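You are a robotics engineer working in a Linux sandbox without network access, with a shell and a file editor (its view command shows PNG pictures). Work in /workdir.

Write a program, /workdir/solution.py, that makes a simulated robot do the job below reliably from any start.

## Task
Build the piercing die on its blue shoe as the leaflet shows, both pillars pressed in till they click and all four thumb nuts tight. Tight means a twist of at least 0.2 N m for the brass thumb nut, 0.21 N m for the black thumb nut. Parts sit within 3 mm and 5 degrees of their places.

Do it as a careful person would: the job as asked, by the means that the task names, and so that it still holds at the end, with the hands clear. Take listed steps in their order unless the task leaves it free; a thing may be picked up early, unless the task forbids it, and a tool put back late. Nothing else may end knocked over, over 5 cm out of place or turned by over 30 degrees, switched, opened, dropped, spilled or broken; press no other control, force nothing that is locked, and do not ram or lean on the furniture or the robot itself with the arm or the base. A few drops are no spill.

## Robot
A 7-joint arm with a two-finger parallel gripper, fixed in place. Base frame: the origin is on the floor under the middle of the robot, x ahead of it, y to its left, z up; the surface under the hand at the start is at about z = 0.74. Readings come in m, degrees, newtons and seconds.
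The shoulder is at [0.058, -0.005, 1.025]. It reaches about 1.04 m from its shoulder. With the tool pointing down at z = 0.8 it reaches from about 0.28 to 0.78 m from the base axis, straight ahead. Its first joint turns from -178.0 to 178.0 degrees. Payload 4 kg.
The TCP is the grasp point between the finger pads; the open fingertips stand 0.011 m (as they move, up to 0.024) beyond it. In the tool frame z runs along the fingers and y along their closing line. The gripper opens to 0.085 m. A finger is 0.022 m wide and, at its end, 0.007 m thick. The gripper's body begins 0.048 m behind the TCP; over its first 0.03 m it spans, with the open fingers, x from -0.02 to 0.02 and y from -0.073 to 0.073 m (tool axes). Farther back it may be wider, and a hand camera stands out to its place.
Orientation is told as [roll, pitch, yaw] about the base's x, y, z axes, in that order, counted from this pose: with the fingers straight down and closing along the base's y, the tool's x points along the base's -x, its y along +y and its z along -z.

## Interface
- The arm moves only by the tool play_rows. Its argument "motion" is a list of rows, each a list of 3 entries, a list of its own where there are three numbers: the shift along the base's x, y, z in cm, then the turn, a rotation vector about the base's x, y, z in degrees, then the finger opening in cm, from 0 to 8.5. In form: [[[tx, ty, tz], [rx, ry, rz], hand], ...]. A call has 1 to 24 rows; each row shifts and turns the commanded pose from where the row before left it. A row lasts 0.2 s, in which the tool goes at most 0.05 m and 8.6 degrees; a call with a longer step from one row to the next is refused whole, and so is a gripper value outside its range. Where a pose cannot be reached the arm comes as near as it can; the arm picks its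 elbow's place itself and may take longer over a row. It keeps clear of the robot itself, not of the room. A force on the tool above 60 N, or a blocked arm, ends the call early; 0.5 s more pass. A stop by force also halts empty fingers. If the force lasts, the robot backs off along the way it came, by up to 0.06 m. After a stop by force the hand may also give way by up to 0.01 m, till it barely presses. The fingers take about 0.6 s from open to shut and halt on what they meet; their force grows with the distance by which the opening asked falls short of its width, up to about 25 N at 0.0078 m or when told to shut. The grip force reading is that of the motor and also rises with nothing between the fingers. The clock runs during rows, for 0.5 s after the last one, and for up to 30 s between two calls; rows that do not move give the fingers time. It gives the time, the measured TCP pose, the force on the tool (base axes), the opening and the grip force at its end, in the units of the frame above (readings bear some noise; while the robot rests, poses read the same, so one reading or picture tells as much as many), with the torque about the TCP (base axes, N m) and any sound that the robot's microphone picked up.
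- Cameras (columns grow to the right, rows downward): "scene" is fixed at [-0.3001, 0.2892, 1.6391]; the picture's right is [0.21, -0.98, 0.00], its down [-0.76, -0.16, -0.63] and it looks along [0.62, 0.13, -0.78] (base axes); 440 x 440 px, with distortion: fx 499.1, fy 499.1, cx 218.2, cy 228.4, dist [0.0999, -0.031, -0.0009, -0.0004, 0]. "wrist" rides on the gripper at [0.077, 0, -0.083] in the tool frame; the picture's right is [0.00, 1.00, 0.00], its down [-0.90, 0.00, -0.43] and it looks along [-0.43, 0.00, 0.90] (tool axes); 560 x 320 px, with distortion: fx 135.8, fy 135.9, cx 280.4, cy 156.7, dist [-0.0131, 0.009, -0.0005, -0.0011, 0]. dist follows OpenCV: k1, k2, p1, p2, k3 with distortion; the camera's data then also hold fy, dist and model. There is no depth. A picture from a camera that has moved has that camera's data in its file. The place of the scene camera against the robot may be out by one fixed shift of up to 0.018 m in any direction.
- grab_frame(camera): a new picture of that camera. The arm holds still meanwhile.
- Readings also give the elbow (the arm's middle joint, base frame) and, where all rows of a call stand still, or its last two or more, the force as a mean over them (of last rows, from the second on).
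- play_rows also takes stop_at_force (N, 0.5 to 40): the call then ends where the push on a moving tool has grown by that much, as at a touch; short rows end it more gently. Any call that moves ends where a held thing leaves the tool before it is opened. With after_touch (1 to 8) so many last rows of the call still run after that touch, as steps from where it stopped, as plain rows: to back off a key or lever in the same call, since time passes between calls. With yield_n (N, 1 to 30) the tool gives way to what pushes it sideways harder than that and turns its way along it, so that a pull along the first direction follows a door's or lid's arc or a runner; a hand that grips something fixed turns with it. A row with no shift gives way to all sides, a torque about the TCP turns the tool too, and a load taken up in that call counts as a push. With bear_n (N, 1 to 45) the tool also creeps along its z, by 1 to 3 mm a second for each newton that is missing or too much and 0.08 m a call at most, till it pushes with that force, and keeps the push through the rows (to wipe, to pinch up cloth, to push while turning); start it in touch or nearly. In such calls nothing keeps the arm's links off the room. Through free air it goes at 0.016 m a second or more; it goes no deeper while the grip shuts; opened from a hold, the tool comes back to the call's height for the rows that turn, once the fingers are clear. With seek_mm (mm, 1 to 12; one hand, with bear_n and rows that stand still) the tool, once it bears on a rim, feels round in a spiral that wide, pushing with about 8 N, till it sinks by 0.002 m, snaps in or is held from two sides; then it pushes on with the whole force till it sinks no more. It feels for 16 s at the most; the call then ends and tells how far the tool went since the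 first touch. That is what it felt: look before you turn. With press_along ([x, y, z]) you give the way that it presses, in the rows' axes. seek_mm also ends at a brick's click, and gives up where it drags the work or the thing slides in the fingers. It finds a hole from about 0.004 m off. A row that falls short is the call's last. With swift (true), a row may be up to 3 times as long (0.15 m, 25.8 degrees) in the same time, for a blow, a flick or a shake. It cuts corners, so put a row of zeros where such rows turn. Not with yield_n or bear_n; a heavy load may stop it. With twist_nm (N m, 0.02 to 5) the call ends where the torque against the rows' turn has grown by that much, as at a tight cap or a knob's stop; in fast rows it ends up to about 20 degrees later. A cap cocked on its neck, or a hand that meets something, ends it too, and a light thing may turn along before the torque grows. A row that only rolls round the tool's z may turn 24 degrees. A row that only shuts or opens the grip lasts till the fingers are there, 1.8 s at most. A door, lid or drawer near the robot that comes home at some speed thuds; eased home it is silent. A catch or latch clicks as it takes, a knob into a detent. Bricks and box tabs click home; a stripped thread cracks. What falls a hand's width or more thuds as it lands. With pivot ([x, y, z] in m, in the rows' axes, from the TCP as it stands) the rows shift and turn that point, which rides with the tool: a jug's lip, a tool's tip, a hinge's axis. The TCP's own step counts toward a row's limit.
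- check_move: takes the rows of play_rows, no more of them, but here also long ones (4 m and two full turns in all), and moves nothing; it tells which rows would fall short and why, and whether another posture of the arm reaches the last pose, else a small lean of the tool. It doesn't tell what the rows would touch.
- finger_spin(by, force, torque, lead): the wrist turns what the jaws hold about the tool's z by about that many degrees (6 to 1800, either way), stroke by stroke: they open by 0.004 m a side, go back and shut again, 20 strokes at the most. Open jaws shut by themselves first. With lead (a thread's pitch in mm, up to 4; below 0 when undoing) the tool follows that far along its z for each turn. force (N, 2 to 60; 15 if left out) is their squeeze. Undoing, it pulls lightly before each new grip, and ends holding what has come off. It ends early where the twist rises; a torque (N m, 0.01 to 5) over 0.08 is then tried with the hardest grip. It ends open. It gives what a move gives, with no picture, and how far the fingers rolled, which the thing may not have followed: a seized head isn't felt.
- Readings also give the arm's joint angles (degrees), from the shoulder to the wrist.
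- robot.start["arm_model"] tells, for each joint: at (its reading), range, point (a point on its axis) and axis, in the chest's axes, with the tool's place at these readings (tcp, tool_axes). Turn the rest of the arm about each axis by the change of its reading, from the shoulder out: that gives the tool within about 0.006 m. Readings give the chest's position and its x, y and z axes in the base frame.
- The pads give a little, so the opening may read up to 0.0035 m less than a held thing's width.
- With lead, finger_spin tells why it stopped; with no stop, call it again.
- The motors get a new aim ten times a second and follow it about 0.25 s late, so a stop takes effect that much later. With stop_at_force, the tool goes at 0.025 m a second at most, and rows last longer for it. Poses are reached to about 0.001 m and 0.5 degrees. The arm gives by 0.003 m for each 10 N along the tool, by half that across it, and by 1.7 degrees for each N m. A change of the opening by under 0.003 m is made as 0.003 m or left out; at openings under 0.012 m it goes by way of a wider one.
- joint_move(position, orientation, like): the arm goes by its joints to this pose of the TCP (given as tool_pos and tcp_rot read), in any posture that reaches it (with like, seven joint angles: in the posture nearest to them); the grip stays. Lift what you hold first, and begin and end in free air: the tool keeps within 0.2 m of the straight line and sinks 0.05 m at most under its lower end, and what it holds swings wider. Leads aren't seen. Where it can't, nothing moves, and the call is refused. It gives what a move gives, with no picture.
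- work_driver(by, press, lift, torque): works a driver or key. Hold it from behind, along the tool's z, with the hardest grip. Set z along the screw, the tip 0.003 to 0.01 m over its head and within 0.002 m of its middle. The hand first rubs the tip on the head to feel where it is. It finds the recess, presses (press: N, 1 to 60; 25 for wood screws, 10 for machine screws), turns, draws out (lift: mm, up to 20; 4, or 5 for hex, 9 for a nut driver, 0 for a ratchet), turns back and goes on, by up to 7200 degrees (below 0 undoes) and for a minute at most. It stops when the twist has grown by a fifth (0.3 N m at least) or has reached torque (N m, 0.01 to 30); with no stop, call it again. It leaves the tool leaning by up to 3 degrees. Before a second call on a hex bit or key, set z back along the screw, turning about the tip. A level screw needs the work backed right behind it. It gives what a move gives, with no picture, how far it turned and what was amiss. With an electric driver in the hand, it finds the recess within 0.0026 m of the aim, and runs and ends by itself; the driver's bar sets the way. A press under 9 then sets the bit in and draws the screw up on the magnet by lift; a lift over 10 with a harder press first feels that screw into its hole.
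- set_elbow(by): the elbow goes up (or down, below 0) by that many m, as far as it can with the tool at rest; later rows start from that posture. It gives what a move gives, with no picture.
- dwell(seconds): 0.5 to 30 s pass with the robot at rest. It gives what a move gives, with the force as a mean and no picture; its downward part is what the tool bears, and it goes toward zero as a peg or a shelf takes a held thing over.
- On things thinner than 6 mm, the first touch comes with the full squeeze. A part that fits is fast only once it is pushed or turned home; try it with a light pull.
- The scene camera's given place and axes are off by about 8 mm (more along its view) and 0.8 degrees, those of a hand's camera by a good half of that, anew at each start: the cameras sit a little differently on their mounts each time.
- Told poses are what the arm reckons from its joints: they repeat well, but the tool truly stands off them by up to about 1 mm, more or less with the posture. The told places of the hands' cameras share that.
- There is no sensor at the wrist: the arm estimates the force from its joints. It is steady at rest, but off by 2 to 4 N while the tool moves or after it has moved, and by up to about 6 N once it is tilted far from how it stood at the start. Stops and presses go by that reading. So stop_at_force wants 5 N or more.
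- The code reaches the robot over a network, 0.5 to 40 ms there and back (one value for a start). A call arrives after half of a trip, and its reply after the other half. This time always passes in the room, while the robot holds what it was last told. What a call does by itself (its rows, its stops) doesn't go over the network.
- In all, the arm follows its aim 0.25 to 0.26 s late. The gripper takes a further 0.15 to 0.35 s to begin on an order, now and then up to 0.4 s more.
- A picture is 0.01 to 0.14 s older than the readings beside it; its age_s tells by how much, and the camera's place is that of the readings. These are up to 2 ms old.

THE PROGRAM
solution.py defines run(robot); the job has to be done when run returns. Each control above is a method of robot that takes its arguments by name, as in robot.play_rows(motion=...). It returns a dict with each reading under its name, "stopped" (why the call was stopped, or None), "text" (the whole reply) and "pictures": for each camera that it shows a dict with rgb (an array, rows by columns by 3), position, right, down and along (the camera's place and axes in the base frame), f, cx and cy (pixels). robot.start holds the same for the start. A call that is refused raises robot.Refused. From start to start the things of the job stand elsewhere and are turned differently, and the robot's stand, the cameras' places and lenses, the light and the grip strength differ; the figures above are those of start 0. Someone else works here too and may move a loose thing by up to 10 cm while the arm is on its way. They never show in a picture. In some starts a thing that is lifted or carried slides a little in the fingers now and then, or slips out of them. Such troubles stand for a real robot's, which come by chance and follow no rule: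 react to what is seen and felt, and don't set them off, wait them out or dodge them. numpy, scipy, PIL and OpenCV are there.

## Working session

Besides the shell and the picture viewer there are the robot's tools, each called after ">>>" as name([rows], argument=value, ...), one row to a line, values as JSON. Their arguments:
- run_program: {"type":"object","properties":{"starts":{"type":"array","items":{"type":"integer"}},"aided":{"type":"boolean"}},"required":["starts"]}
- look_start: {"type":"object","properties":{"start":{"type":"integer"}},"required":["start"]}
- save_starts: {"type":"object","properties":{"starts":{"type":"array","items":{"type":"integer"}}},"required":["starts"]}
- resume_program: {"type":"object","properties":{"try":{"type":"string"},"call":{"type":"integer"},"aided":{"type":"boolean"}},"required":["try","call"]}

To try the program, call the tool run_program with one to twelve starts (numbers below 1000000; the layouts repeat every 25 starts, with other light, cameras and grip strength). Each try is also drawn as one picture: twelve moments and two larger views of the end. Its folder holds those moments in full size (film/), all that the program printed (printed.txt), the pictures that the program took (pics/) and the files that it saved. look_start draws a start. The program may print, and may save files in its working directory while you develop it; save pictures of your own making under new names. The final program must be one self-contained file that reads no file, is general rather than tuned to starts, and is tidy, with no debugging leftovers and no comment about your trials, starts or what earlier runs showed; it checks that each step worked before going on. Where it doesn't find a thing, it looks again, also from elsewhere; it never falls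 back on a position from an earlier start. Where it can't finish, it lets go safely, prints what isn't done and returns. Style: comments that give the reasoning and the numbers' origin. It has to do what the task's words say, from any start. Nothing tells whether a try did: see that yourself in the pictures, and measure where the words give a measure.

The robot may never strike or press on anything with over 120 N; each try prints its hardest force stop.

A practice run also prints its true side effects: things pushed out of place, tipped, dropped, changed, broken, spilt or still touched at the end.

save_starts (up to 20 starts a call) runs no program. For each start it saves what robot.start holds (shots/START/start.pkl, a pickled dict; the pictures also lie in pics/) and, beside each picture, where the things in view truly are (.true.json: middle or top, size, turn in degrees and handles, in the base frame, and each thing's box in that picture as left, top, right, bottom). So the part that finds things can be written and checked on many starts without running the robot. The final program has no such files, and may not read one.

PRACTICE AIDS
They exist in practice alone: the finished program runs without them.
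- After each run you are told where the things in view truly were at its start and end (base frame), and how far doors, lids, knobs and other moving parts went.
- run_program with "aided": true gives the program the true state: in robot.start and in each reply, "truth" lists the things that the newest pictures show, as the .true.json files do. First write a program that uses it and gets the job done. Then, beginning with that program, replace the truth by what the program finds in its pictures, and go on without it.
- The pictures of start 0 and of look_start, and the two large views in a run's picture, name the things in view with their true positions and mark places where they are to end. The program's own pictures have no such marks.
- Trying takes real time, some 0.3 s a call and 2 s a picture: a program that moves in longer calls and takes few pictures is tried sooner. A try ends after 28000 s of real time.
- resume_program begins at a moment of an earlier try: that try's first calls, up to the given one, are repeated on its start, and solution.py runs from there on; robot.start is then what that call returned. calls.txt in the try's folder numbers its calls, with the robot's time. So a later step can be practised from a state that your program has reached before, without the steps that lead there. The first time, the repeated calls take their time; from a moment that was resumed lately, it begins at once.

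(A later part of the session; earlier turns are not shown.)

```bash
cd /workdir; for s in 0 1; do echo "=== $s"; grep SHORT runs/021_start$s/log.txt | sed -n 3,6p | sed 's/np.float64//g; s/| chest pos.*//; s/time:.*elbow//' | cut -c1-1100; done
```

```text
=== 0
219 [102|27|186]    SHORT 17 from [52. 15. -2. 88.  1. 77. -6.] to [ 45.  49. -10.  36.   0. 117. -20.] want ([0.399, 0.422, 0.85], -150, 30, -17, (0.0)) got ([0.376, 0.402, 1.05], -146, 23, -15, inf) : [0.2869, 0.2198, 1.3029] | out of reach, approached as far as the arm can: row 7 (row 7: joint 6 at its end (1 is at the shoulder); short by 0.008 m and 2.0 degrees) | joints allow a turn about the tool's z of: [160.0, -200.0] 
221 [105|27|188]    SHORT 4 from [ 45.  49. -10.  36.   0. 117. -20.] to [ 45.  48. -10.  36.   0. 118. -20.] want ([0.37, 0.396, 1.11], -146, 23, -15, inf) got ([0.375, 0.401, 1.053], -146, 23, -15, inf) : [0.2859, 0.2182, 1.3047] | out of reach, approached as far as the arm can: row 1 (row 1: joint 6 at its end (1 is at the shoulder); short by 0.012 m and 0.0 degrees) | joints allow a turn about the tool's z of: [160.0, -200.0] 
227 [107|27|190]    SHORT 17 from [51. 15. -3. 88.  1. 77. -6.] to [ 46.  49. -10.  36.   0. 117. -20.] want ([0.399, 0.422, 0.85], -150, 30, -17, (0.0)) got ([0.375, 0.403, 1.049], -146, 23, -15, inf) : [0.284, 0.2211, 1.3039] | out of reach, approached as far as the arm can: row 7 (row 7: joint 6 at its end (1 is at the shoulder); short by 0.009 m and 2.0 degrees) | joints allow a turn about the tool's z of: [160.0, -200.0] 
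229 [110|27|191]    SHORT 4 from [ 46.  48. -10.  36.   0. 117. -20.] to [ 46.  48. -10.  36.   0. 117. -20.] want ([0.37, 0.396, 1.109], -146, 23, -15, inf) got ([0.374, 0.401, 1.053], -146, 23, -15, inf) : [0.2831, 0.2199, 1.3059] | out of reach, approached as far as the arm can: row 1 (row 1: joint 6 at its end (1 is at the shoulder); short by 0.012 m and 0.0 degrees) | joints allow a turn about the tool's z of: [160.0, -200.0] 
=== 1
198 [97|24|174]    SHORT 17 from [52. 15. -1. 88.  0. 77. -6.] to [ 46.  49. -10.  36.   0. 118. -20.] want ([0.398, 0.423, 0.85], -150, 30, -17, (0.0)) got ([0.375, 0.403, 1.05], -146, 23, -15, inf) : [0.2851, 0.2221, 1.3031] | out of reach, approached as far as the arm can: row 7 (row 7: joint 6 at its end (1 is at the shoulder); short by 0.008 m and 2.0 degrees) | joints allow a turn about the tool's z of: [160.0, -200.0] 
201 [100|24|176]    SHORT 4 from [ 46.  49. -10.  36.   0. 118. -20.] to [ 47.  48.  -6.  36.  -3. 118. -18.] want ([0.369, 0.396, 1.11], -146, 23, -15, inf) got ([0.375, 0.402, 1.056], -146, 22, -15, inf) : [0.2779, 0.2231, 1.308] | out of reach, approached as far as the arm can: row 1 (row 1: joint 6 at its end (1 is at the shoulder); short by 0.009 m and 1.0 degrees) | joints allow a turn about the tool's z of: [160.0, -200.0] 
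206 [102|24|178]    SHORT 17 from [50. 15. -4. 88.  1. 77. -7.] to [ 46.  49.  -9.  36.  -1. 117. -19.] want ([0.398, 0.423, 0.85], -150, 30, -17, (0.0)) got ([0.374, 0.404, 1.049], -146, 23, -15, inf) : [0.2839, 0.2219, 1.3029] | out of reach, approached as far as the arm can: row 7 (row 7: joint 6 at its end (1 is at the shoulder); short by 0.008 m and 2.0 degrees) | joints allow a turn about the tool's z of: [160.0, -200.0] 
208 [105|24|180]    SHORT 4 from [ 46.  49.  -9.  36.  -1. 117. -19.] to [ 47.  48.  -5.  36.  -3. 117. -18.] want ([0.369, 0.397, 1.109], -146, 23, -15, inf) got ([0.375, 0.403, 1.056], -146, 22, -15, inf) : [0.277, 0.2219, 1.308] | out of reach, approached as far as the arm can: row 1 (row 1: joint 6 at its end (1 is at the shoulder); short by 0.009 m and 1.0 degrees) | joints allow a turn about the tool's z of: [160.0, -200.0] 
```

```bash
cd /workdir; for s in 2 4 5 6 7 9 11 12; do echo "=== $s"; grep -E "TROUBLE|Stopped|left the tool|==" runs/020_start$s/log.txt | sed 's/np.float64//g' | cut -c1-110 | awk '/==/{h=$0;next}{if(h){print h;h=""};print}' | uniq | head -40; done
```

```text
=== 2
320 [160|45|336] == 5 stripper plate 0.0
332 [169|47|346]    < play_rows None stopped in row 2: the held thing left the tool; the commanded pose is now
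333 [169|47|346] TROUBLE the arm was held up (stopped in row 2: the held thing left the tool; the commanded po
400 [204|60|393]    < play_rows None stopped in row 6: the held thing left the tool; the commanded pose is now
402 [204|60|393] TROUBLE the arm was held up (stopped in row 6: the held thing left the tool; the commanded po
491 [252|75|456] == 6 brass thumb nut -50.0
504 [261|77|469]    < play_rows thud stopped in row 7: the held thing left the tool; the commanded pose is now
506 [261|77|469] TROUBLE the arm was held up (stopped in row 7: the held thing left the tool; the commanded po
690 [346|89|672] == 7 brass thumb nut 50.0
703 [355|91|684]    < play_rows thud stopped in row 8: the held thing left the tool; the commanded pose is now
705 [355|91|684] TROUBLE the arm was held up (stopped in row 8: the held thing left the tool; the commanded po
774 [392|102|749] TROUBLE its thread does not catch
978 [482|110|958] == 9 guide pillar 100.0
1022 [507|114|997] TROUBLE the arm was held up (out of reach)
1292 [642|141|1264] == 16 shank plate 0.0
1311 [651|143|1281] TROUBLE the arm was held up (out of reach)
1435 [713|170|1367] Stopped: no shank plate is to be seen. Not fitted: shank plate, black thumb nut, black thu
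=== 4
305 [172|43|317] == 6 brass thumb nut -50.0
341 [190|46|371] TROUBLE its thread does not catch
494 [255|50|553] == 7 brass thumb nut 50.0
531 [273|53|595] TROUBLE its thread does not catch
948 [502|89|1014] == 16 shank plate 0.0
978 [523|93|1047]    < play_rows None stopped in row 15: the held thing left the tool; the commanded pose is n
981 [523|93|1047] TROUBLE the arm was held up (stopped in row 15: the held thing left the tool; the commanded 
1148 [608|132|1168] Stopped: no shank plate is to be seen. Not fitted: shank plate, black thumb nut, black thu
=== 5
143 [66|23|138] == 1 die block 0.0
214 [101|27|219] TROUBLE the arm was held up (out of reach)
1035 [536|96|1074] == 16 shank plate 0.0
1064 [557|100|1102]    < play_rows None stopped in row 15: the held thing left the tool; the commanded pose is
1068 [557|100|1102] TROUBLE the arm was held up (stopped in row 15: the held thing left the tool; the commande
1209 [630|133|1219] Stopped: no shank plate is to be seen. Not fitted: shank plate, black thumb nut, black thu
=== 6
159 [71|26|158] == 1 die block 0.0
165 [73|27|163] TROUBLE it is no longer where it was
312 [171|51|292] == 5 stripper plate 0.0
422 [227|60|398] TROUBLE it is not home
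438 [237|63|407] == 6 brass thumb nut -50.0
474 [255|66|452] TROUBLE its thread does not catch
632 [328|70|642] == 7 brass thumb nut 50.0
667 [346|73|684] TROUBLE its thread does not catch
1171 [600|113|1186] == 17 black thumb nut -50.0
1213 [621|117|1251] TROUBLE the arm was held up (out of reach)
1238 [630|117|1269] TROUBLE the arm was held up (out of reach)
1246 [635|117|1273] TROUBLE the arm was held up (out of reach)
1254 [640|117|1276] TROUBLE the arm was held up (out of reach)
1261 [645|117|1280] TROUBLE the arm was held up (out of reach)
1269 [650|117|1283] TROUBLE the arm was held up (out of reach)
1277 [655|117|1287] TROUBLE the arm was held up (out of reach)
1282 [659|117|1289] Stopped: black thumb nut: the arm was held up (out of reach). Not fitted: black thumb nut,
=== 7
156 [72|26|177] == 1 die block 0.0
222 [104|30|259] TROUBLE the arm was held up (out of reach)
296 [153|41|316] == 4 die button 26.0
307 [162|43|326]    < play_rows thud stopped in row 7: the held thing left the tool; the commanded pose is now
309 [162|43|326] TROUBLE the arm was held up (stopped in row 7: the held thing left the tool; the commanded po
397 [221|59|402] == 6 brass thumb nut -50.0
434 [239|62|445] TROUBLE its thread does not catch
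590 [304|66|617] == 7 brass thumb nut 50.0
624 [322|69|663]    < play_rows None stopped in row 8: the held thing left the tool; the commanded pose is now
626 [322|69|663] TROUBLE its thread does not catch
790 [387|73|858] == 8 guide pillar -100.0
835 [411|77|903] TROUBLE the arm was held up (out of reach)
1129 [576|108|1131] == 16 shank plate 0.0
1161 [597|112|1163]    < play_rows None stopped in row 16: the held thing left the tool; the commanded pose is
1165 [597|112|1163] TROUBLE the arm was held up (stopped in row 16: the held thing left the tool; the commande
1303 [669|145|1257] Stopped: no shank plate is to be seen. Not fitted: shank plate, black thumb nut, black thu
=== 9
228 [122|35|247] == 4 die button 26.0
233 [124|36|251] TROUBLE it is no longer where it was
322 [172|48|327] TROUBLE it is not home
463 [244|81|415] Stopped: no die button is to be seen. Not fitted: die button, stripper plate, brass thumb nut
=== 11
229 [135|36|222] == 5 stripper plate 0.0
303 [170|40|310] TROUBLE it is not home
320 [180|43|320] == 6 brass thumb nut -50.0
360 [199|46|372] TROUBLE its thread does not catch
1022 [543|91|1041] == 16 shank plate 0.0
1051 [564|95|1074]    < play_rows None stopped in row 17: the held thing left the tool; the commanded pose is 
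1056 [564|95|1074] TROUBLE the arm was held up (stopped in row 17: the held thing left the tool; the commanded
1214 [644|131|1193] Stopped: no shank plate is to be seen. Not fitted: shank plate, black thumb nut, black thu
=== 12
526 [250|47|697] == 7 brass thumb nut 50.0
559 [268|50|742]    < play_rows None stopped in row 8: the held thing left the tool; the commanded pose is now
561 [268|50|742] TROUBLE its thread does not catch
741 [341|54|947] == 8 guide pillar -100.0
785 [365|58|988] TROUBLE the arm was held up (out of reach)
866 [400|71|1046] TROUBLE the arm was held up (out of reach)
962 [438|86|1119] TROUBLE the fingers met something on the way down
1171 [521|122|1278] Stopped: no guide pillar is to be seen. Not fitted: guide pillar, guide pillar, die spring
```

```bash
cd /workdir; for s in 4 5; do echo "=== $s"; sed -n '/== 16 shank/,$p' runs/020_start$s/log.txt | sed 's/np.float64//g' | cut -c1-200 | head -24; done; sed -n '/== 16 shank/,/== 17/p' runs/019_start10/log.txt | cut -c1-200;  cat dev/src/d_shapes.py
```

```text
=== 4
948 [502|89|1014] == 16 shank plate 0.0
948 [502|89|1014] plan shank plate 0.0 0.0 lean 0 0 wrist -36 -75
952 [504|90|1017] again shank plate 0.61 [ 0. -1.  0.]
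952 [504|90|1017] take [-0.2 -0.8  0. ] joints [-46.  38.  14.  93. -11.  51. -27.]
959 [508|90|1021] grip 0.0358 [ 0.  -0.1  0.6]
959 [509|91|1022] slide 0.53 0.51 [-1.  0.  2.] 
959 [509|91|1022] gauge [ 0.5 -0.6  0. ] 0.4 0.71
967 [513|92|1028] slide 0.57 0.57 [-1.  0.  1.] 
967 [513|92|1028] gauge [-0.   0.1  0. ] 0.1 0.64
967 [513|92|1028] aim [-0.5 -0.  -0.1] 0.06 0.65 [(0.2)]
974 [518|92|1037] down 0.4 [ 0.4 -0.1] [-0. -2. -0.] stopped in row 6: the force on the tool changed by as much as was asked; the commanded pose now lies on the row's line, as far along as the tool go
978 [522|93|1040] aim [-0.2  0.4 -0.5] 0.09 0.62 [(0.0)]
978 [522|93|1040] seated 0.62 [0.  0.5 2. ] 0.0
978 [523|93|1047]    < play_rows None stopped in row 15: the held thing left the tool; the commanded pose is now the measured one
981 [523|93|1047] TROUBLE the arm was held up (stopped in row 15: the held thing left the tool; the commanded pose is now the measured one)
996 [533|96|1058] aim [ 1.  -1.1 -1.2] 0.73 0.3 [(0.0)]
996 [533|96|1058] seated 0.16 [ 0.5 -0.5 26. ] 1.8
1079 [572|115|1108] study shank plate -> ('shank plate', (0.29), array([570.1, -67.1,  -2.2]), (17.7), 89)
1122 [595|126|1135] study black thumb nut -> ('black thumb nut', (0.21), array([-368.9, -261.2,  -20.3]), (89.2), 89)
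1136 [602|129|1143] study black thumb nut -> ('black thumb nut', (0.21), array([-456.1, -258.2,  -17.8]), (91.5), 69)
1148 [608|132|1168] study black thumb nut -> ('black thumb nut', (0.26), array([-530. ,  309.9,  -23.1]), (26.1), -38)
1148 [608|132|1168] Stopped: no shank plate is to be seen. Not fitted: shank plate, black thumb nut, black thumb nut.
1157 [612|132|1194] END
=== 5
1035 [536|96|1074] == 16 shank plate 0.0
1035 [536|96|1074] plan shank plate 0.0 0.0 lean 0 0 wrist -36 -75
1039 [538|97|1076] again shank plate 0.6 [ 1. -1.  0.]
1039 [538|97|1076] take [ 0.6 -0.9  0. ] joints [-40.  38.  22.  93. -17.  52. -21.]
1046 [542|97|1079] grip 0.0361 [-0.1  0.3  0.1]
1046 [543|98|1080] slide 0.57 0.57 [ 0. -0.  2.] 
1046 [543|98|1080] gauge [ 0.2  0.3 -0. ] 0.2 0.69
1053 [547|99|1085] slide 0.58 0.57 [-1.  0.  2.] 
1053 [547|99|1085] gauge [-0.2  0.2  0. ] 0.0 0.58
1053 [547|99|1085] aim [-0.4  0.2  0.1] 0.04 0.63 [(0.1)]
1061 [552|99|1092] down 0.3 [ 0.4 -0.3] [-0.  0. -0.] stopped in row 6: the force on the tool changed by as much as was asked; the commanded pose now lies on the row's line, as far along as the tool g
1064 [556|100|1095] aim [ 0.1  0.3 -0.5] 0.13 0.56 [(0.0)]
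1064 [556|100|1095] seated 0.62 [0.5 0.  2. ] 0.0
1064 [557|100|1102]    < play_rows None stopped in row 15: the held thing left the tool; the commanded pose is now the measured one
1068 [557|100|1102] TROUBLE the arm was held up (stopped in row 15: the held thing left the tool; the commanded pose is now the measured one)
1083 [567|103|1114] aim [ 1.5  0.  -0.5] -0.62 0.17 [(0.0)]
1083 [567|103|1114] seated 0.14 [0.  0.5 0. ] 3.6
1165 [606|122|1166] study shank plate -> ('shank plate', (0.27), array([572. , -70.2,   2.8]), (8.6), 1)
1209 [630|133|1219] study black thumb nut -> ('black thumb nut', (0.23), array([-526.2,  296.5,  -17.5]), (80.1), 230)
1209 [630|133|1219] Stopped: no shank plate is to be seen. Not fitted: shank plate, black thumb nut, black thumb nut.
1218 [634|133|1242] END
813 [451|40|543] == 16 shank plate 0.0
813 [451|40|543] plan shank plate 0.0 0.0 lean 0 0 wrist -67 81
818 [453|41|545] again shank plate 0.55 [0. 0. 0.]
818 [453|41|545] take [ 0.  -0.9  0. ] joints [-54.  22. -32. 128.  20.  34. -88.]
824 [457|41|549] grip 0.036 [0.1 0.5 0.7]
824 [458|42|550] gauge [-0.4 -0.   0.3] 0.5 0.56
834 [462|43|556] slide 0.51 0.5 [-2.  0.  1.]
834 [462|43|556] gauge [-0.5 -0.7  0.5] 0.2 0.7
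834 [462|43|556] aim [ 1.1  0.5 -0.4] 0.06 0.62 held tilt 0.4
842 [467|43|566] down -1.3 [0.1 0.4] [3. 0. 2.] None
845 [471|44|569] seated 0.57 [ 0.7 -0.7  8. ] 1.8
869 [479|44|598] touched [-0.9 -0.9] False
869 [479|44|598] == 17 black thumb nut -50.0
# ---------------------------------------------------------------------------------------------
# Shapes. Sizes are in mm, measured on the parts with the hand camera and the gripper.
# ---------------------------------------------------------------------------------------------


def box(length, width, low, high, x=0.0, y=0.0):
    return np.array([x, y, length / 2, width / 2, 0.0, low, high]) * MM


def rod(radius, low, high, x=0.0, y=0.0):
    return np.array([x, y, 0.0, 0.0, radius, low, high]) * MM


def bores(radius, z, places):
    return [rod(radius, z, z, x, y) for x, y in places]


def row(*xs):
    return [(x, 0.0) for x in xs]


def ring_points(solid, z, spacing):
    """Points round a box or rod at height z, and the direction of its outline there."""
    x, y, hx, hy, radius = solid[:5]
    if radius:
        count = max(12, int(2 * np.pi * radius / spacing))
        a = np.arange(count) * 2 * np.pi / count
        return (np.c_[x + radius * np.cos(a), y + radius * np.sin(a), 0 * a + z],
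                np.c_[-np.sin(a), np.cos(a), 0 * a])
    corners = np.array([[x - hx, y - hy, z], [x + hx, y - hy, z], [x + hx, y + hy, z], [x - hx, y + hy, z]])
    sides = [line_points(corners[i - 1], corners[i], spacing) for i in range(4)]
    return tuple(np.vstack(part) for part in zip(*sides))


def rim_of(solid, z):
    """Points whose hull is the outline of a box or rod at height z."""
    x, y, hx, hy, radius = solid[:5]
    return ring_points(solid, z, 4 * MM)[0] if radius else box_corners((x - hx, x + hx), (y - hy, y + hy), [z])


def line_points(a, b, spacing):
    count = max(1, int(round(np.linalg.norm(b - a) / spacing)))
    return a + ((np.arange(count) + 0.5) / count)[:, None] * (b - a), np.tile(unit(b - a), (count, 1))


def skin_points(solid, spacing):
    """Points all over the surface of a box or rod."""
    x, y, hx, hy, radius, low, high = solid
    if not radius:
        ranges = (x - hx, x + hx), (y - hy, y + hy), (low, high)
        axes = [np.linspace(a, b, int(np.ceil((b - a) / spacing)) + 1) for a, b in ranges]
        points = np.stack(np.meshgrid(*axes), -1).reshape(-1, 3)
        return points[np.any((points == points.min(0)) | (points == points.max(0)), 1)]
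    heights = np.linspace(low, high, int(np.ceil((high - low) / spacing)) + 1)
    walls = [ring_points(solid, z, spacing)[0] for z in heights]
    ends = [ring_points(np.r_[x, y, 0, 0, r], z, spacing)[0]
            for r in np.arange(radius - spacing, 0, -spacing) for z in (low, high)]
    return np.vstack(walls + ends)


class Shape:
    """Upright boxes and rods in a thing's own axes, with the rims of its holes."""

    def __init__(self, name, colour, solids, rims=(), spacing=3.0):
        self.name, self.colour = name, colour
        self.solids, self.spacing = np.array(solids), spacing * MM
        self.round = bool(self.solids[:, 4].all())
        reach = self.solids[:, 2:4] + self.solids[:, 4:5]
        self.low = np.r_[(self.solids[:, :2] - reach).min(0), self.solids[:, 5].min()]
        self.high = np.r_[(self.solids[:, :2] + reach).max(0), self.solids[:, 6].max()]
        self.middle = (self.low + self.high) / 2
        self.size = self.high - self.low
        self.radius = np.linalg.norm(self.size) / 2
        lines = [ring_points(s, z, self.spacing) for s in self.solids for z in s[5:]]
        lines += [ring_points(rim, rim[5], min(self.spacing, 3 * MM)) for rim in rims]
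        for x, y, hx, hy, _, low, high in self.solids[self.solids[:, 4] == 0]:
            lines += [line_points(corner + low * UP, corner + high * UP, self.spacing)
                      for corner in box_corners((x - hx, x + hx), (y - hy, y + hy), (0,))]
        self.points, self.tangents = (np.vstack(part) for part in zip(*lines))

    def skin(self):
        return np.vstack([skin_points(solid, 5 * MM) for solid in self.solids])

    def corners(self):
        """The points that it can rest on."""
        return np.vstack([ring_points(solid, z, 4 * MM)[0] for solid in self.solids for z in solid[5:]])

    def distance(self, points):
        """From the points (own axes) to the surface; below 0 inside."""
        nearest = np.inf
        for x, y, hx, hy, radius, low, high in self.solids:
            u, v = np.abs(points[..., 0] - x) - hx, np.abs(points[..., 1] - y) - hy
            side = np.hypot(np.maximum(u, 0), np.maximum(v, 0)) + np.minimum(np.maximum(u, v), 0) - radius
            end = np.maximum(low - points[..., 2], points[..., 2] - high)
            nearest = np.minimum(nearest, np.hypot(np.maximum(side, 0), np.maximum(end, 0))
                                 + np.minimum(np.maximum(side, end), 0))
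        return nearest

    def blocks(self, eye, points, grow=-0.15 * MM):
        """Whether the shape is in the way from the eye to each point (own axes). It is shrunk a
        little so that it does not hide its own edges."""
        ray = points - eye
        ray = np.where(np.abs(ray) < 1e-9, 1e-9, ray)
        hit = np.zeros(ray.shape[:-1], bool)
        for x, y, hx, hy, radius, low, high in self.solids:
            half = np.array([hx + radius, hy + radius, (high - low) / 2]) + grow
            start = eye - [x, y, (low + high) / 2]
            a, b = (-half - start) / ray, (half - start) / ray
            enter, leave = np.minimum(a, b).max(-1), np.maximum(a, b).min(-1)
            if radius:
                squared = np.sum(ray[..., :2] ** 2, -1)
                closest = -np.sum(start[..., :2] * ray[..., :2], -1) / squared
                chord = closest ** 2 - (np.sum(start[..., :2] ** 2, -1) - half[0] ** 2) / squared
                chord = np.where(chord > 0, np.sqrt(np.abs(chord)), -1.0)
                enter, leave = np.maximum(enter, closest - chord), np.minimum(leave, closest + chord)
            hit |= np.maximum(enter, 0) < np.minimum(leave, 1)
        return hit

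    def outline(self, eyes):
        """Edge points and their directions as seen from each of the eyes (own axes, shape (n, 3)):
        the fixed edges and the flanks of the rods. Also tells which of them are in sight."""
        points = [np.broadcast_to(self.points, (len(eyes),) + self.points.shape)]
        for x, y, _, _, radius, low, high in self.solids[self.solids[:, 4] > 0]:
            towards = eyes[:, :2] - [x, y]
            spread = np.arccos(np.minimum(radius / np.linalg.norm(towards, axis=1), 1))
            heights = line_points(low * UP, high * UP, self.spacing)[0]
            for side in (1, -1):
                a = np.arctan2(towards[:, 1], towards[:, 0]) + side * spread
                points.append(np.c_[x + radius * np.cos(a), y + radius * np.sin(a), 0 * a][:, None] + heights)
        points = np.concatenate(points, 1)
        tangents = np.vstack([self.tangents, np.tile(UP, (points.shape[1] - len(self.tangents), 1))])
        return points, tangents, ~self.blocks(eyes[:, None], points)


class Part(Shape):
    """A part of the die; its frame is on the face that it will sit on. The fingers take its first
    solid, `depth` mm down from the top."""

    def __init__(self, name, colour, solids, rims=(), spacing=3.0, depth=8.0):
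        super().__init__(name, colour, solids, rims, spacing)
        _, _, _, half_width, radius, self.foot, self.top = self.solids[0]
        self.width, self.depth = 2 * (half_width + radius), depth * MM
        self.reversible = len(solids) == 1 and self.round
        self.stands = self.low[2] == 0  # those with a shaft need a hole to stand in


class Thing:
    def __init__(self, shape, pose):
        self.shape, self.pose = shape, pose

    @property
    def middle(self):
        return self.pose(self.shape.middle)

    def distance(self, points):
        return self.shape.distance((points - self.pose.p) @ self.pose.R)

    def hides(self, eye, points, grow=0.0):
        own = self.pose.inv()
        return self.shape.blocks(own(eye), own(points), grow)


# The shoe's frame is on its top face: x along it, y towards the stop pin, away from the stripe.
SHOE = Shape("shoe", "blue", [box(250, 110, -22, 0), box(229, 6.4, 0, 1, y=-48.4),
                              rod(3.9, 0, 39, -50), rod(3.9, 0, 39, 50)],
             bores(9.1, 0, row(-100, 100)) + bores(2.6, 0, [(0, 32)]), spacing=6)
STRIPE = Shape("stripe", "brass", SHOE.solids[1:2], spacing=50)
BOARD = Shape("board", None, [box(800, 370, -12, 0)], spacing=15)
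TABLE = Shape("table", None, [box(3000, 3000, -50, 0)], spacing=500)
RACK = Shape("rack", "rack", [box(195, 125, -30, 0)], spacing=6)
# The leaflet's frame is on its foot line, with z up along its face, which leans back by 30 degrees.
LEAFLET = Shape("leaflet", None, [box(460, 150, 0, 320, y=75)], spacing=100)

PIN = Part("stop pin", "grey", [rod(7, 0, 22), rod(2.5, -16, 0)], depth=15)
BLOCK = Part("die block", "grey", [box(128, 44, 0, 16)],
             bores(3.7, 16, row(-50, 50)) + bores(7.7, 16, row(-26, 0, 26)), spacing=5, depth=13)
BUTTON = Part("die button", "brass", [rod(7.8, 0, 16)], bores(3.2, 16, row(0)) + bores(3.2, 0, row(0)))
STRIPPER = Part("stripper plate", "grey", [box(128, 36, 0, 13)],
                bores(3.7, 13, row(-50, 50)) + bores(3.2, 13, row(-26, 0, 26)), spacing=5, depth=9)
BRASS_NUT = Part("brass thumb nut", "brass", [rod(12.8, 5, 14), rod(8, 0, 5)],
                 bores(3.5, 14, row(0)) + bores(3.5, 0, row(0)), depth=9)
PILLAR = Part("guide pillar", "grey", [rod(9.2, 5, 105), rod(15, 0, 5), rod(9, -18, 0)], spacing=4, depth=40)
SPRING = Part("die spring", "red", [rod(15.5, 0, 55)], bores(10.2, 55, row(0)) + bores(10.2, 0, row(0)),
              spacing=4, depth=20)
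HOLDER = Part("punch holder", "blue", [box(240, 46, 0, 18), rod(3.9, 18, 46, -50), rod(3.9, 18, 46, 50)],
              bores(9.4, 18, row(-100, 100)) + bores(2.7, 18, row(-26, 0, 26)), spacing=6, depth=14)
PUNCH = Part("piercing punch", "grey", [rod(6.5, 0, 10), rod(2.5, -56, 0)], depth=9)
SHANK = Part("shank plate", "grey", [box(128, 36, 0, 20), rod(12, 20, 55)],
             bores(3.7, 20, row(-50, 50)), spacing=5, depth=12)
BLACK_NUT = Part("black thumb nut", "black", [rod(14.8, 5, 14), rod(9, 0, 5)],
                 bores(3.5, 14, row(0)) + bores(3.5, 0, row(0)), depth=9)

TIGHT = {BRASS_NUT: 0.2, BLACK_NUT: 0.21}  # N m, from the task

# The rack's holes, and how high a part's frame stands over the rack when it is in its hole (mm).
RACK_PLACES = [(PIN, (72.5, 32.5, 0)), (PILLAR, (7.5, 32.5, 0)), (PILLAR, (-62.5, 32.5, 0)),
               (PUNCH, (52.5, -37.5, 26)), (PUNCH, (-7.5, -37.5, 26)), (PUNCH, (-67.5, -37.5, 26))]

# The leaflet's steps: the part, its places on the shoe, the height of its seat, and how far over
# the seat it begins to go into its hole or onto its studs (all in mm).
STEPS = [(PIN, [(0, 32)], 0, 16), (BLOCK, row(0), 0, 39), (BUTTON, row(-26, 0, 26), 0, 16),
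         (STRIPPER, row(0), 16, 23), (BRASS_NUT, row(-50, 50), 29, 10), (PILLAR, row(-100, 100), 0, 18),
         (SPRING, row(-100, 100), 5, 100), (HOLDER, row(0), 60, 45), (PUNCH, row(-26, 0, 26), 78, 56),
         (SHANK, row(0), 78, 28), (BLACK_NUT, row(-50, 50), 98, 8)]
```

```bash
cd /workdir; for s in 2 4 5 6 7 11 12; do echo "=== $s"; grep -E "nut down|first stroke|nudge|catch|== .*nut|left the tool" runs/020_start$s/log.txt | sed 's/np.float64//g' | cut -c1-120 | cut -d']' -f2- ; done
```

```text
=== 2
    < play_rows None stopped in row 2: the held thing left the tool; the commanded pose is now the measu
 TROUBLE the arm was held up (stopped in row 2: the held thing left the tool; the commanded pose is now 
    < play_rows None stopped in row 6: the held thing left the tool; the commanded pose is now the measu
 TROUBLE the arm was held up (stopped in row 6: the held thing left the tool; the commanded pose is now 
 == 6 brass thumb nut -50.0
    < play_rows thud stopped in row 7: the held thing left the tool; the commanded pose is now the measu
 TROUBLE the arm was held up (stopped in row 7: the held thing left the tool; the commanded pose is now 
 nut down 7.2 [-0.4  0.2] [-1. -0. -1.] [0.0002 0.0003 0.0286]
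 first stroke 6.4 [-2. -1. -2.]
 nudge [0. 0. 0.] True [-1. -1. -2.]
 == 7 brass thumb nut 50.0
    < play_rows thud stopped in row 8: the held thing left the tool; the commanded pose is now the measu
 TROUBLE the arm was held up (stopped in row 8: the held thing left the tool; the commanded pose is now 
 nut down 7.1 [-0.9 -0.1] [ 0. -3. -2.] [0.0005 0.     0.0294]
 first stroke 6.3 [ 0. -5. -2.]
 nudge [-0.1  0.   0. ] False [ 7. -5. -4.]
 TROUBLE its thread does not catch
=== 4
 == 6 brass thumb nut -50.0
 nut down 6.8 [0.2 0.4] [ 1. -1.  1.] [0.0006 0.0003 0.0289]
 first stroke 6.0 [-1. -0.  0.]
 nudge [-0.1  0.1  0. ] False [ 4. -6. -1.]
 TROUBLE its thread does not catch
 == 7 brass thumb nut 50.0
 nut down 7.2 [0.2 0.3] [-0. -1.  2.] [-0.      0.0002  0.0283]
 first stroke 6.3 [-1.  2. -1.]
 nudge [-0.1  0.1  0. ] False [ 2. -4. -2.]
 TROUBLE its thread does not catch
    < play_rows None stopped in row 15: the held thing left the tool; the commanded pose is now the mea
 TROUBLE the arm was held up (stopped in row 15: the held thing left the tool; the commanded pose is no
=== 5
 == 6 brass thumb nut -50.0
 nut down 8.0 [ 0.6 -0.1] [ 0. -1. -0.] [0.0017 0.0001 0.0287]
 first stroke 6.8 [ 3. -0. -2.]
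 nudge [-0.1  0.   0. ] True [ 4. -1. -2.]
 == 7 brass thumb nut 50.0
 nut down 7.1 [0.2 0.2] [-0. -1. -0.] [ 0.0003 -0.      0.0295]
 first stroke 6.5 [ 0. -1.  0.]
 nudge [-0.1  0.1  0. ] True [ 0. -1.  0.]
    < play_rows None stopped in row 15: the held thing left the tool; the commanded pose is now the m
 TROUBLE the arm was held up (stopped in row 15: the held thing left the tool; the commanded pose is 
=== 6
 == 6 brass thumb nut -50.0
 nut down 6.7 [-0.1  0.2] [0. 0. 2.] [0.0005 0.0001 0.0284]
 first stroke 5.7 [ 0. -1.  0.]
 nudge [ 0.   0.1 -0.1] False [ 3. -7. -1.]
 TROUBLE its thread does not catch
 == 7 brass thumb nut 50.0
 nut down 7.1 [ 0.1 -1.3] [ 2. -2.  1.] [ 0.0003 -0.0002  0.0289]
 first stroke 6.0 [-0. -3.  1.]
 nudge [-0.1  0.2 -0.1] False [  3. -10.  -1.]
 TROUBLE its thread does not catch
 == 17 black thumb nut -50.0
 nut down 7.5 [-0.6  0.3] [ 2.  1. -1.] [ 0.0009 -0.0002  0.0293]
 first stroke 6.4 [-2.  0. -1.]
 nudge [-0.7  0.2 -0.1] False [ 1. -6. -1.]
=== 7
    < play_rows thud stopped in row 7: the held thing left the tool; the commanded pose is now the measu
 TROUBLE the arm was held up (stopped in row 7: the held thing left the tool; the commanded pose is now 
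 == 6 brass thumb nut -50.0
 nut down 8.0 [-0.1 -0.4] [-0.  2.  1.] [0.0005 0.0001 0.0288]
 first stroke 6.9 [-1.  0. -0.]
 nudge [-0.1  0.  -0.1] False [ 6.  1. -2.]
 TROUBLE its thread does not catch
 == 7 brass thumb nut 50.0
 nut down 7.6 [-1. -0.] [0. 4. 2.] [ 0.0018 -0.      0.0289]
 first stroke 6.8 [-0.  3. -0.]
 nudge [-0.2  0.  -0.1] False [ 7.  4. -2.]
    < play_rows None stopped in row 8: the held thing left the tool; the commanded pose is now the measu
 TROUBLE its thread does not catch
    < play_rows None stopped in row 16: the held thing left the tool; the commanded pose is now the m
 TROUBLE the arm was held up (stopped in row 16: the held thing left the tool; the commanded pose is 
=== 11
 == 6 brass thumb nut -50.0
 nut down 7.4 [-0.3  0.5] [1. 1. 2.] [0.0017 0.0003 0.0289]
 first stroke 6.8 [-1. -1.  1.]
 nudge [-0.2  0.1  0. ] False [ 5. -6. -0.]
 TROUBLE its thread does not catch
 == 7 brass thumb nut 50.0
 nut down 7.1 [0.9 0.2] [ 0. -0.  2.] [0.0012 0.0003 0.0295]
 first stroke 6.4 [ 2. -2.  1.]
 nudge [0. 0. 0.] True [ 1. -1.  1.]
    < play_rows None stopped in row 17: the held thing left the tool; the commanded pose is now the me
 TROUBLE the arm was held up (stopped in row 17: the held thing left the tool; the commanded pose is n
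=== 12
 == 6 brass thumb nut -50.0
 nut down 7.6 [0.1 0.2] [-1. -0.  1.] [ 0.0009 -0.      0.0282]
 first stroke 6.7 [-1. -1.  1.]
 nudge [-0.1 -0.1  0. ] True [-0. -1.  1.]
 == 7 brass thumb nut 50.0
 nut down 7.6 [-0.6  0.5] [-4.  1.  1.] [0.0007 0.0004 0.0289]
 first stroke 6.9 [-3.  1. -1.]
 nudge [-0.1 -0.1  0. ] False [ 5.  4. -3.]
    < play_rows None stopped in row 8: the held thing left the tool; the commanded pose is now the measu
 TROUBLE its thread does not catch
```

```bash
cd /workdir; cat dev/t13.py dev/t14.py dev/v.py | head -80; for s in 2 3 4 5 6 7 9 11 12; do echo "=== $s"; sed -n '/== 2 die button/,/== 5/p' runs/020_start$s/log.txt | grep -E "gauge| aim|down|seek |SLID|seated|==|TROUBLE" | grep -v "seek:" | sed 's/np.float64//g; s/stopped in row.*//' | cut -d']' -f2- | awk '{printf "%s;", $0} /seated/{print ""}' | sed 's/  */ /g' | cut -c1-330; done
```

```text
from lib import *
import sys
r=sys.argv[1]; ns=[int(x) for x in sys.argv[2].split(',')]; half=int(sys.argv[3]) if len(sys.argv)>3 else 80
ims=[]
for n in ns:
    v=pic(r,n); w=world_at(r,n)
    ctr=v.held.middle if v.held else w.shoe.pose((0,0,.02))
    th=([v.held] if v.held else [])
    if len(sys.argv)>4: th=th+w.built+w.loose+[w.shoe]
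    im=draw(v,th,3,crop=(ctr,half),mask=False,others=th).copy(); cv2.putText(im,str(n),(5,20),0,.7,(255,255,0),2); ims.append(im)
save(grid(ims,3))
from lib import *
import sys
r=sys.argv[1]; ns=[int(x) for x in sys.argv[2].split(',')]; half=int(sys.argv[3])
seats=[Seat(p,pl,h,e) for p,pls,h,e in STEPS for pl in pls]
ims=[]
for n in ns:
    v=pic(r,n); w=world_at(r,n); s=seats[len(w.built)]; t=Thing(s.part,w.shoe.pose@s.local)
    th=[v.held or t]+w.built[-4:]
    im=draw(v,th,4,crop=(t.pose(UP*s.part.top),half),mask=False,others=th+w.built+[w.shoe]).copy(); cv2.putText(im,str(n),(5,20),0,.7,(255,255,0),2); ims.append(im)
save(grid(ims,3))
import pickle,cv2,numpy as np,sys
def load(run): return pickle.load(open(f'/workdir/runs/{run}/shots.pkl','rb'))
def grid(ims,n):
    ims=list(ims)
    h=max(i.shape[0] for i in ims); w=max(i.shape[1] for i in ims)
    ims=[np.pad(i,((0,h-i.shape[0]),(0,w-i.shape[1]),(0,0))) for i in ims]
    while len(ims)%n: ims.append(ims[0]*0)
    return np.vstack([np.hstack(ims[i:i+n]) for i in range(0,len(ims),n)])
def up(im,k): return cv2.resize(im,None,fx=k,fy=k,interpolation=cv2.INTER_CUBIC)
def save(im,name='m',gain=1.0): cv2.imwrite(f'/workdir/tmp/{name}.png',np.clip(im[:,:,::-1]*float(gain),0,255).astype('u1'))
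=== 2
 == 2 die button -26.0; gauge [ 0.2 0. -0. ] 0.0 0.76; gauge [-0.8 0.1 0. ] 0.3 0.8; aim [-0.1 0.5 -0. ] -0.01 0.84 [(0.3)]; down 14.5 [ 0.3 -0.1] [-2. -1. 1.] ; seek 9.1 [ 0.4 -0.2] ; aim [-0.2 0.5 0.5] -0.1 0.81 [(0.0)]; seated 0.54 [ 0. 0. -1.] 0.0;
 == 3 die button 0.0; gauge [0.6 0.3 0. ] 0.0 0.84; gauge [ 0.1 -0.1 0. ] 0.0 0.83; aim [-0.3 1.1 0.1] -0.18 0.85 [(0.3)]; down 9.8 [0.2 0. ] [-1. -1. 1.] None; aim [-0.3 0.8 0.1] -0.22 0.84 [(0.0)]; seated 0.48 [ 0.5 0. -1. ] 0.0;
 == 4 die button 26.0; gauge [ 0. -0.1 0. ] 0.0 0.71; gauge [0.1 0.3 0. ] 0.6 0.59; aim [ 0. 0.3 -0. ] -0.24 0.72 [(0.4)]; down 9.9 [ 0.4 -0.2] [ 1. -2. -0.] None; aim [-0.2 0.5 0.5] -0.17 0.7 [(0.0)]; seated 0.52 [ 0.5 -0.5 -1. ] 0.0;
 == 5 stripper plate 0.0;
=== 3
 == 2 die button -26.0; gauge [ 0.9 -0. -0. ] 0.1 0.81; gauge [0.1 0.4 0. ] 0.2 0.67; aim [-0.9 0.7 -0. ] -0.42 0.79 [(0.2)]; down 15.9 [ 0.3 -0. ] [-2. -1. -1.] ; seek 8.2 [ 1.2 -2.8] ; aim [-0.6 0.8 0.3] -0.44 0.77 [(0.0)]; seated 0.51 [ 0. -0.5 -1. ] 0.0;
 == 3 die button 0.0; gauge [0.9 0.1 0. ] 0.0 0.77; gauge [ 1.2 -0.2 0. ] 0.7 0.64; aim [-0.7 0.5 -0.4] -0.55 0.8 [(0.4)]; down 19.6 [0.2 0.6] [1. 2. 1.] ; seek 13.7 [ 6.1 -1.9] ; seek 10.8 [ 7.4 -5.5] None; aim [0.5 0.3 0. ] -0.11 0.79 [(0.0)]; seated 0.54 [0.5 0.5 1. ] 0.0;
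 == 4 die button 26.0; gauge [-0.3 0.1 0. ] 0.0 0.61; slide 0.44 0.37 [-3. 0. 7.] SLID; gauge [-3.5 0.3 6.5] 0.3 0.77; aim [0.5 0.3 0. ] -0.05 0.68 [(0.6)]; down 10.4 [ 0.1 -0.1] [ 0. 0. -1.] None; aim [ 0.7 -0.1 0.2] 0.09 0.66 [(0.0)]; seated 0.41 [-0.5 -0.5 11. ] 0.0;
 TROUBLE it is not home; TROUBLE the arm was held up (out of reach); TROUBLE the arm was held up (out of reach); TROUBLE the arm was held up (out of reach); TROUBLE the arm was held up (out of reach); TROUBLE the arm was held up (out of reach); TROUBLE the arm was held up (out of reach);
=== 4
 == 2 die button -26.0; gauge [-0.2 -0.1 0. ] 0.0 0.6; gauge [ 0.9 0.2 -0. ] 0.3 0.6; aim [-0.1 0.9 -0. ] 0.14 0.8 [(0.5)]; down 9.7 [-0.3 -0.2] [-0. -2. 2.] None; aim [-0.4 0.7 0.1] 0.22 0.81 [(0.0)]; seated 0.48 [-0.5 -0.5 -1. ] 0.0;
 == 3 die button 0.0; gauge [ 0.1 -0.2 -0. ] 0.0 0.74; gauge [-0.1 0.1 0. ] 0.3 0.68; aim [-0.3 1. -0.5] -0.02 0.82 [(0.4)]; down 9.6 [ 0.3 -0.1] [-1. 0. 2.] None; aim [-0.2 0.9 0.2] -0.1 0.86 [(0.0)]; seated 0.49 [ 0. -0.5 -1. ] 0.0;
 == 4 die button 26.0; gauge [-0.1 -0.1 0. ] 0.1 0.52; gauge [ 0.3 0.3 -0. ] 0.3 0.56; aim [0.1 0.9 0.1] 0.02 0.71 [(0.3)]; down 8.8 [ 0.1 -0.2] [ 0. -0. 1.] None; aim [0.1 0.8 0.2] 0.1 0.71 [(0.0)]; seated 0.48 [ 0. -0.5 -1. ] 0.0;
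 == 5 stripper plate 0.0;
=== 5
 == 2 die button -26.0; gauge [ 0.3 0.5 -0. ] 0.1 0.57; gauge [ 0.5 0.5 -0. ] 0.3 0.75; aim [0.1 0.6 0. ] 0.06 0.76 [(0.3)]; down 15.1 [ 0. -0.3] [ 0. -1. -0.] ; seek 7.8 [-0.7 -0.4] None; aim [-0.3 0.5 0. ] 0.06 0.95 [(0.0)]; seated 0.52 [ 0. -0.5 -1. ] 0.0;
 == 3 die button 0.0; gauge [ 0.3 0.4 -0. ] 0.0 0.61; gauge [0.1 0.3 0. ] 0.1 0.79; aim [-0.3 0.9 -0.3] -0.07 0.83 [(0.3)]; down 9.6 [-0.1 -0.5] [ 0. -2. -0.] None; aim [-0.2 0.7 0.1] -0.05 0.84 [(0.0)]; seated 0.47 [ 0.5 -0.5 -1. ] 0.0;
 == 4 die button 26.0; gauge [ 0.2 -0. 0.1] 4.0 0.58; gauge [ 1.1 0.5 -0. ] 0.1 0.71; gauge [-0.1 0.1 0. ] 0.3 0.68; aim [-0.1 0.7 -0.1] -0.04 0.68 [(0.0)]; down 9.2 [-0.1 -0.5] [ 0. -1. 0.] None; aim [-0. 0.8 0.3] 0.09 0.79 [(0.0)]; seated 0.53 [ 0. -0.5 -1. ] 0.0;
 == 5 stripper plate 0.0;
=== 6
 == 2 die button -26.0; gauge [ 0.3 -0.1 -0. ] 0.1 0.62; gauge [-0.1 0.2 0. ] 0.5 0.59; aim [-0.5 0.8 -0. ] 0.23 0.8 [(0.6)]; down 9.3 [-0.2 -0.4] [ 1. -3. 2.] None; aim [-0.4 0.5 0.5] 0.23 0.79 [(0.0)]; seated 0.56 [ 0.5 -0.5 -1. ] 0.0;
 == 3 die button 0.0; gauge [ 0.5 -0. 0. ] 0.1 0.64; gauge [-0.5 -0. -0. ] 0.0 0.66; aim [-0.7 0.9 -0.2] 0.07 0.85 [(0.3)]; down 10.4 [ 0.2 -0.1] [ 4. -2. 2.] None; aim [-0.7 0.9 -0.2] 0.08 0.86 [(0.0)]; seated 0.5 [ 0. 0. -1.] 0.0;
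 == 4 die button 26.0; gauge [0.9 0.1 0. ] 0.1 0.68; gauge [-0.1 0.1 0. ] 0.3 0.79; aim [-0.3 0.7 -0. ] 0.2 0.67 [(0.2)]; down 9.5 [ 0. -0.6] [-0. -4. 2.] None; aim [-0.3 1.2 0.6] 0.21 0.75 [(0.0)]; seated 0.56 [ 0. -0.5 -1. ] 0.0;
 == 5 stripper plate 0.0;
=== 7
 == 2 die button -26.0; gauge [ 0.3 -0.1 -0. ] 0.1 0.84; gauge [ 0.5 -0.1 0. ] 0.0 0.81; aim [-0.1 0.9 0.1] 0.06 0.75 [(0.3)]; down 9.0 [0.4 0.2] [0. 2. 2.] None; aim [0.2 0.8 0.4] 0.02 0.77 [(0.0)]; seated 0.49 [ 0. 0.5 -1. ] 0.0;
 == 3 die button 0.0; gauge [-0.1 -0.1 -0. ] 0.0 0.89; gauge [ 0.3 0. -0. ] 0.0 0.85; aim [ 0.4 1.2 -0.3] 0.18 0.84 [(0.2)]; down 9.8 [0.5 0.4] [ 2. 2. -0.] None; aim [0.5 1.1 0. ] 0.16 0.78 [(0.0)]; seated 0.4 [0.5 0.5 1. ] 0.0;
 == 4 die button 26.0; gauge [ 0.3 -0.2 0. ] 0.1 0.92; TROUBLE the arm was held up (; gauge [ 0.3 -0.3 0. ] 0.0 0.69; gauge [ 0.1 -0.1 -0. ] 0.0 0.88; aim [0.1 0.9 0.2] 0.08 0.75 [(0.3)]; down 9.7 [-0.2 0.5] [-0. 2. 1.] None; aim [0.3 0.9 0.6] 0.07 0.73 [(0.0)]; seated 0.48 [ 0.5 0.5 -1. ] 0.0;
 == 5 stripper plate 0.0;
=== 9
 == 2 die button -26.0; gauge [ 0.5 -0.4 -0. ] 0.1 0.48; gauge [0.4 0.1 0. ] 0.0 0.54; aim [ 0.7 0.8 -0.2] 0.03 0.78 [(0.3)]; down 10.0 [0.4 0.3] [ 1. 0. -2.] None; aim [-0.2 0.9 0.1] 0.16 0.76 [(0.0)]; seated 0.42 [ 0. -0.5 -1. ] 0.0;
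 == 3 die button 0.0; gauge [ 1.9 -0.3 0. ] 0.0 0.62; gauge [-0.2 0.3 0. ] 0.3 0.81; aim [-0.5 1.3 -0.4] -0.2 0.77 [(0.3)]; down 10.3 [ 0.5 -0.3] [2. 0. 0.] None; aim [-0.6 1.3 0.3] -0.2 0.75 [(0.0)]; seated 0.43 [ 0.5 0.5 -1. ] 0.0;
 == 4 die button 26.0; TROUBLE it is no longer where it was; gauge [-0.2 -0.3 -0. ] 0.0 0.48; slide 0.44 0.37 [-3. -0. 7.] SLID; gauge [-3.1 -0.1 6.6] 1.3 0.7; aim [0.2 1. 0.1] -0.13 0.63 [(1.3)]; down 9.3 [0. 0.1] [1. 1. 1.] None; aim [-0.4 0.8 0.8] 0.02 0.65 [(0.0)]; seated 0.42 [-0.5 -0.5 7. ] 0.0;
 TROUBLE it is not home; aim [-0.5 0.8 -0.1] -0.08 0.71 [(0.0)]; seated 0.36 [-0.5 0.5 5. ] 0.0;
=== 11
 == 2 die button -26.0; gauge [ 0. 0.5 -0. ] 0.1 0.57; gauge [ 0.5 -0.6 -0. ] 0.0 0.61; aim [-1.2 0.8 0.7] -0.28 0.77 [(0.3)]; down 9.9 [ 0.2 -0.3] [ 1. -1. 0.] None; aim [-0.9 0.6 1. ] -0.45 0.77 [(0.0)]; seated 0.49 [ 0. 0.5 -1. ] 0.0;
 == 3 die button 0.0; gauge [ 0.7 -0.4 0. ] 0.0 0.92; gauge [ 0. -0.2 0. ] 0.1 0.92; aim [-0.8 0.7 0. ] -0.24 0.81 [(0.2)]; down 9.5 [ 0.2 -0. ] [ 1. -0. 0.] None; aim [-0.7 0.4 0.3] -0.27 0.87 [(0.0)]; seated 0.42 [ 0. -0.5 0. ] 0.0;
 == 4 die button 26.0; gauge [-0.1 0.4 -0. ] 0.1 0.68; gauge [ 0.5 -0.8 0. ] 0.0 0.72; aim [-0.8 0.4 0.4] -0.28 0.71 [(0.1)]; down 10.1 [ 0.3 -0.1] [-1. -1. 2.] None; aim [-0.9 0.1 0.6] -0.46 0.74 [(0.0)]; seated 0.49 [ 0.5 0.5 -1. ] 0.0;
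 == 5 stripper plate 0.0;
=== 12
 == 2 die button -26.0; gauge [0.7 0.1 0. ] 0.0 0.85; gauge [-0.2 0. 0. ] 0.1 0.85; aim [-0.2 1.2 1. ] -0.06 0.7 [(0.2)]; down 14.1 [0. 0.3] [-1. -1. 0.] ; seek 6.7 [0. 0.] None; aim [-0.3 1.4 1.4] -0.32 0.77 [(0.0)]; seated 0.44 [ 0.5 0.5 -1. ] 0.0;
 == 3 die button 0.0; gauge [ 1. -0.1 0. ] 0.0 0.7; gauge [-0.3 0.4 -0. ] 0.1 0.81; aim [ 0.5 1.1 -0.5] -0.27 0.78 [(0.2)]; down 9.6 [ 0.4 -0.3] [-1. -2. 1.] None; aim [0.4 1.2 0.1] -0.25 0.73 [(0.0)]; seated 0.41 [ 0. 0.5 -1. ] 0.0;
 == 4 die button 26.0; gauge [0.8 0.1 0. ] 0.0 0.72; gauge [-0.1 0.2 0. ] 0.0 0.78; aim [0.4 1. 0.6] -0.21 0.68 [(0.3)]; down 14.7 [0.4 1.1] [-2. 1. 0.] ; seek 7.5 [-0.1 0.5] None; aim [0.4 0.7 0.4] -0.09 0.68 [(0.0)]; seated 0.44 [-0.5 0. -1. ] 0.0;
 == 5 stripper plate 0.0;
```

```bash
cd /workdir/dev; python3 t13.py 020_start3 26,27,30,31,34,35 45 all; grep -h "truly" ../runs/020_start3/printed.txt | head -2 | cut -c1-200; sed -n '/== 2 die/,/== 3/p' ../runs/020_start3/log.txt | cut -c1-250
```

```text
165 [76|24|184] == 2 die button -26.0
165 [76|24|184] plan die button 0.0 0.1 lean 0 0 wrist -7 -54
169 [78|25|187] again die button 0.6 [1. 1. 0.]
169 [78|25|187] take [0.8 0.9 0. ] joints [-21.  48. -22.  80.  20.  56. -21.]
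174 [82|25|190] grip 0.0157 [0.2 0.7 0.3]
174 [83|26|190] slide 0.56 0.55 [-3. -0.  5.] 
174 [83|26|190] gauge [ 0.9 -0.  -0. ] 0.1 0.81
179 [86|27|196] slide 0.43 0.41 [-2. -0.  3.] 
179 [86|27|196] gauge [0.1 0.4 0. ] 0.2 0.67
179 [86|27|196] aim [-0.9  0.7 -0. ] -0.42 0.79 [np.float64(0.2)]
183 [89|27|200] down 15.9 [ 0.3 -0. ] [-2. -1. -1.] stopped in row 6: the force on the tool changed by as much as was asked; the commanded pose now lies on the row's line, as far along as the tool got
183 [90|27|215]    seek: time: 189.1 | tool_pos: [0.5161, -0.0543, 0.8144] | tcp_rot: [0.2, 0.6, 120.2] | wrist_force: [0.2, -0.3, -0.4] | mean force: [-2.22, -2.82, 6.49] | torque: [-0.1, -0.19, 0.24] | width: 0.0152 | grip_force: 30.8 | joint angle
189 [90|27|215] seek 8.2 [ 1.2 -2.8] stopped in row 3: it sank and bears again, or is held from two sides; the commanded pose is now the measured one
192 [94|28|218] aim [-0.6  0.8  0.3] -0.44 0.77 [np.float64(0.0)]
192 [94|28|218] seated 0.51 [ 0.  -0.5 -1. ] 0.0
192 [94|28|218] == 3 die button 0.0
```

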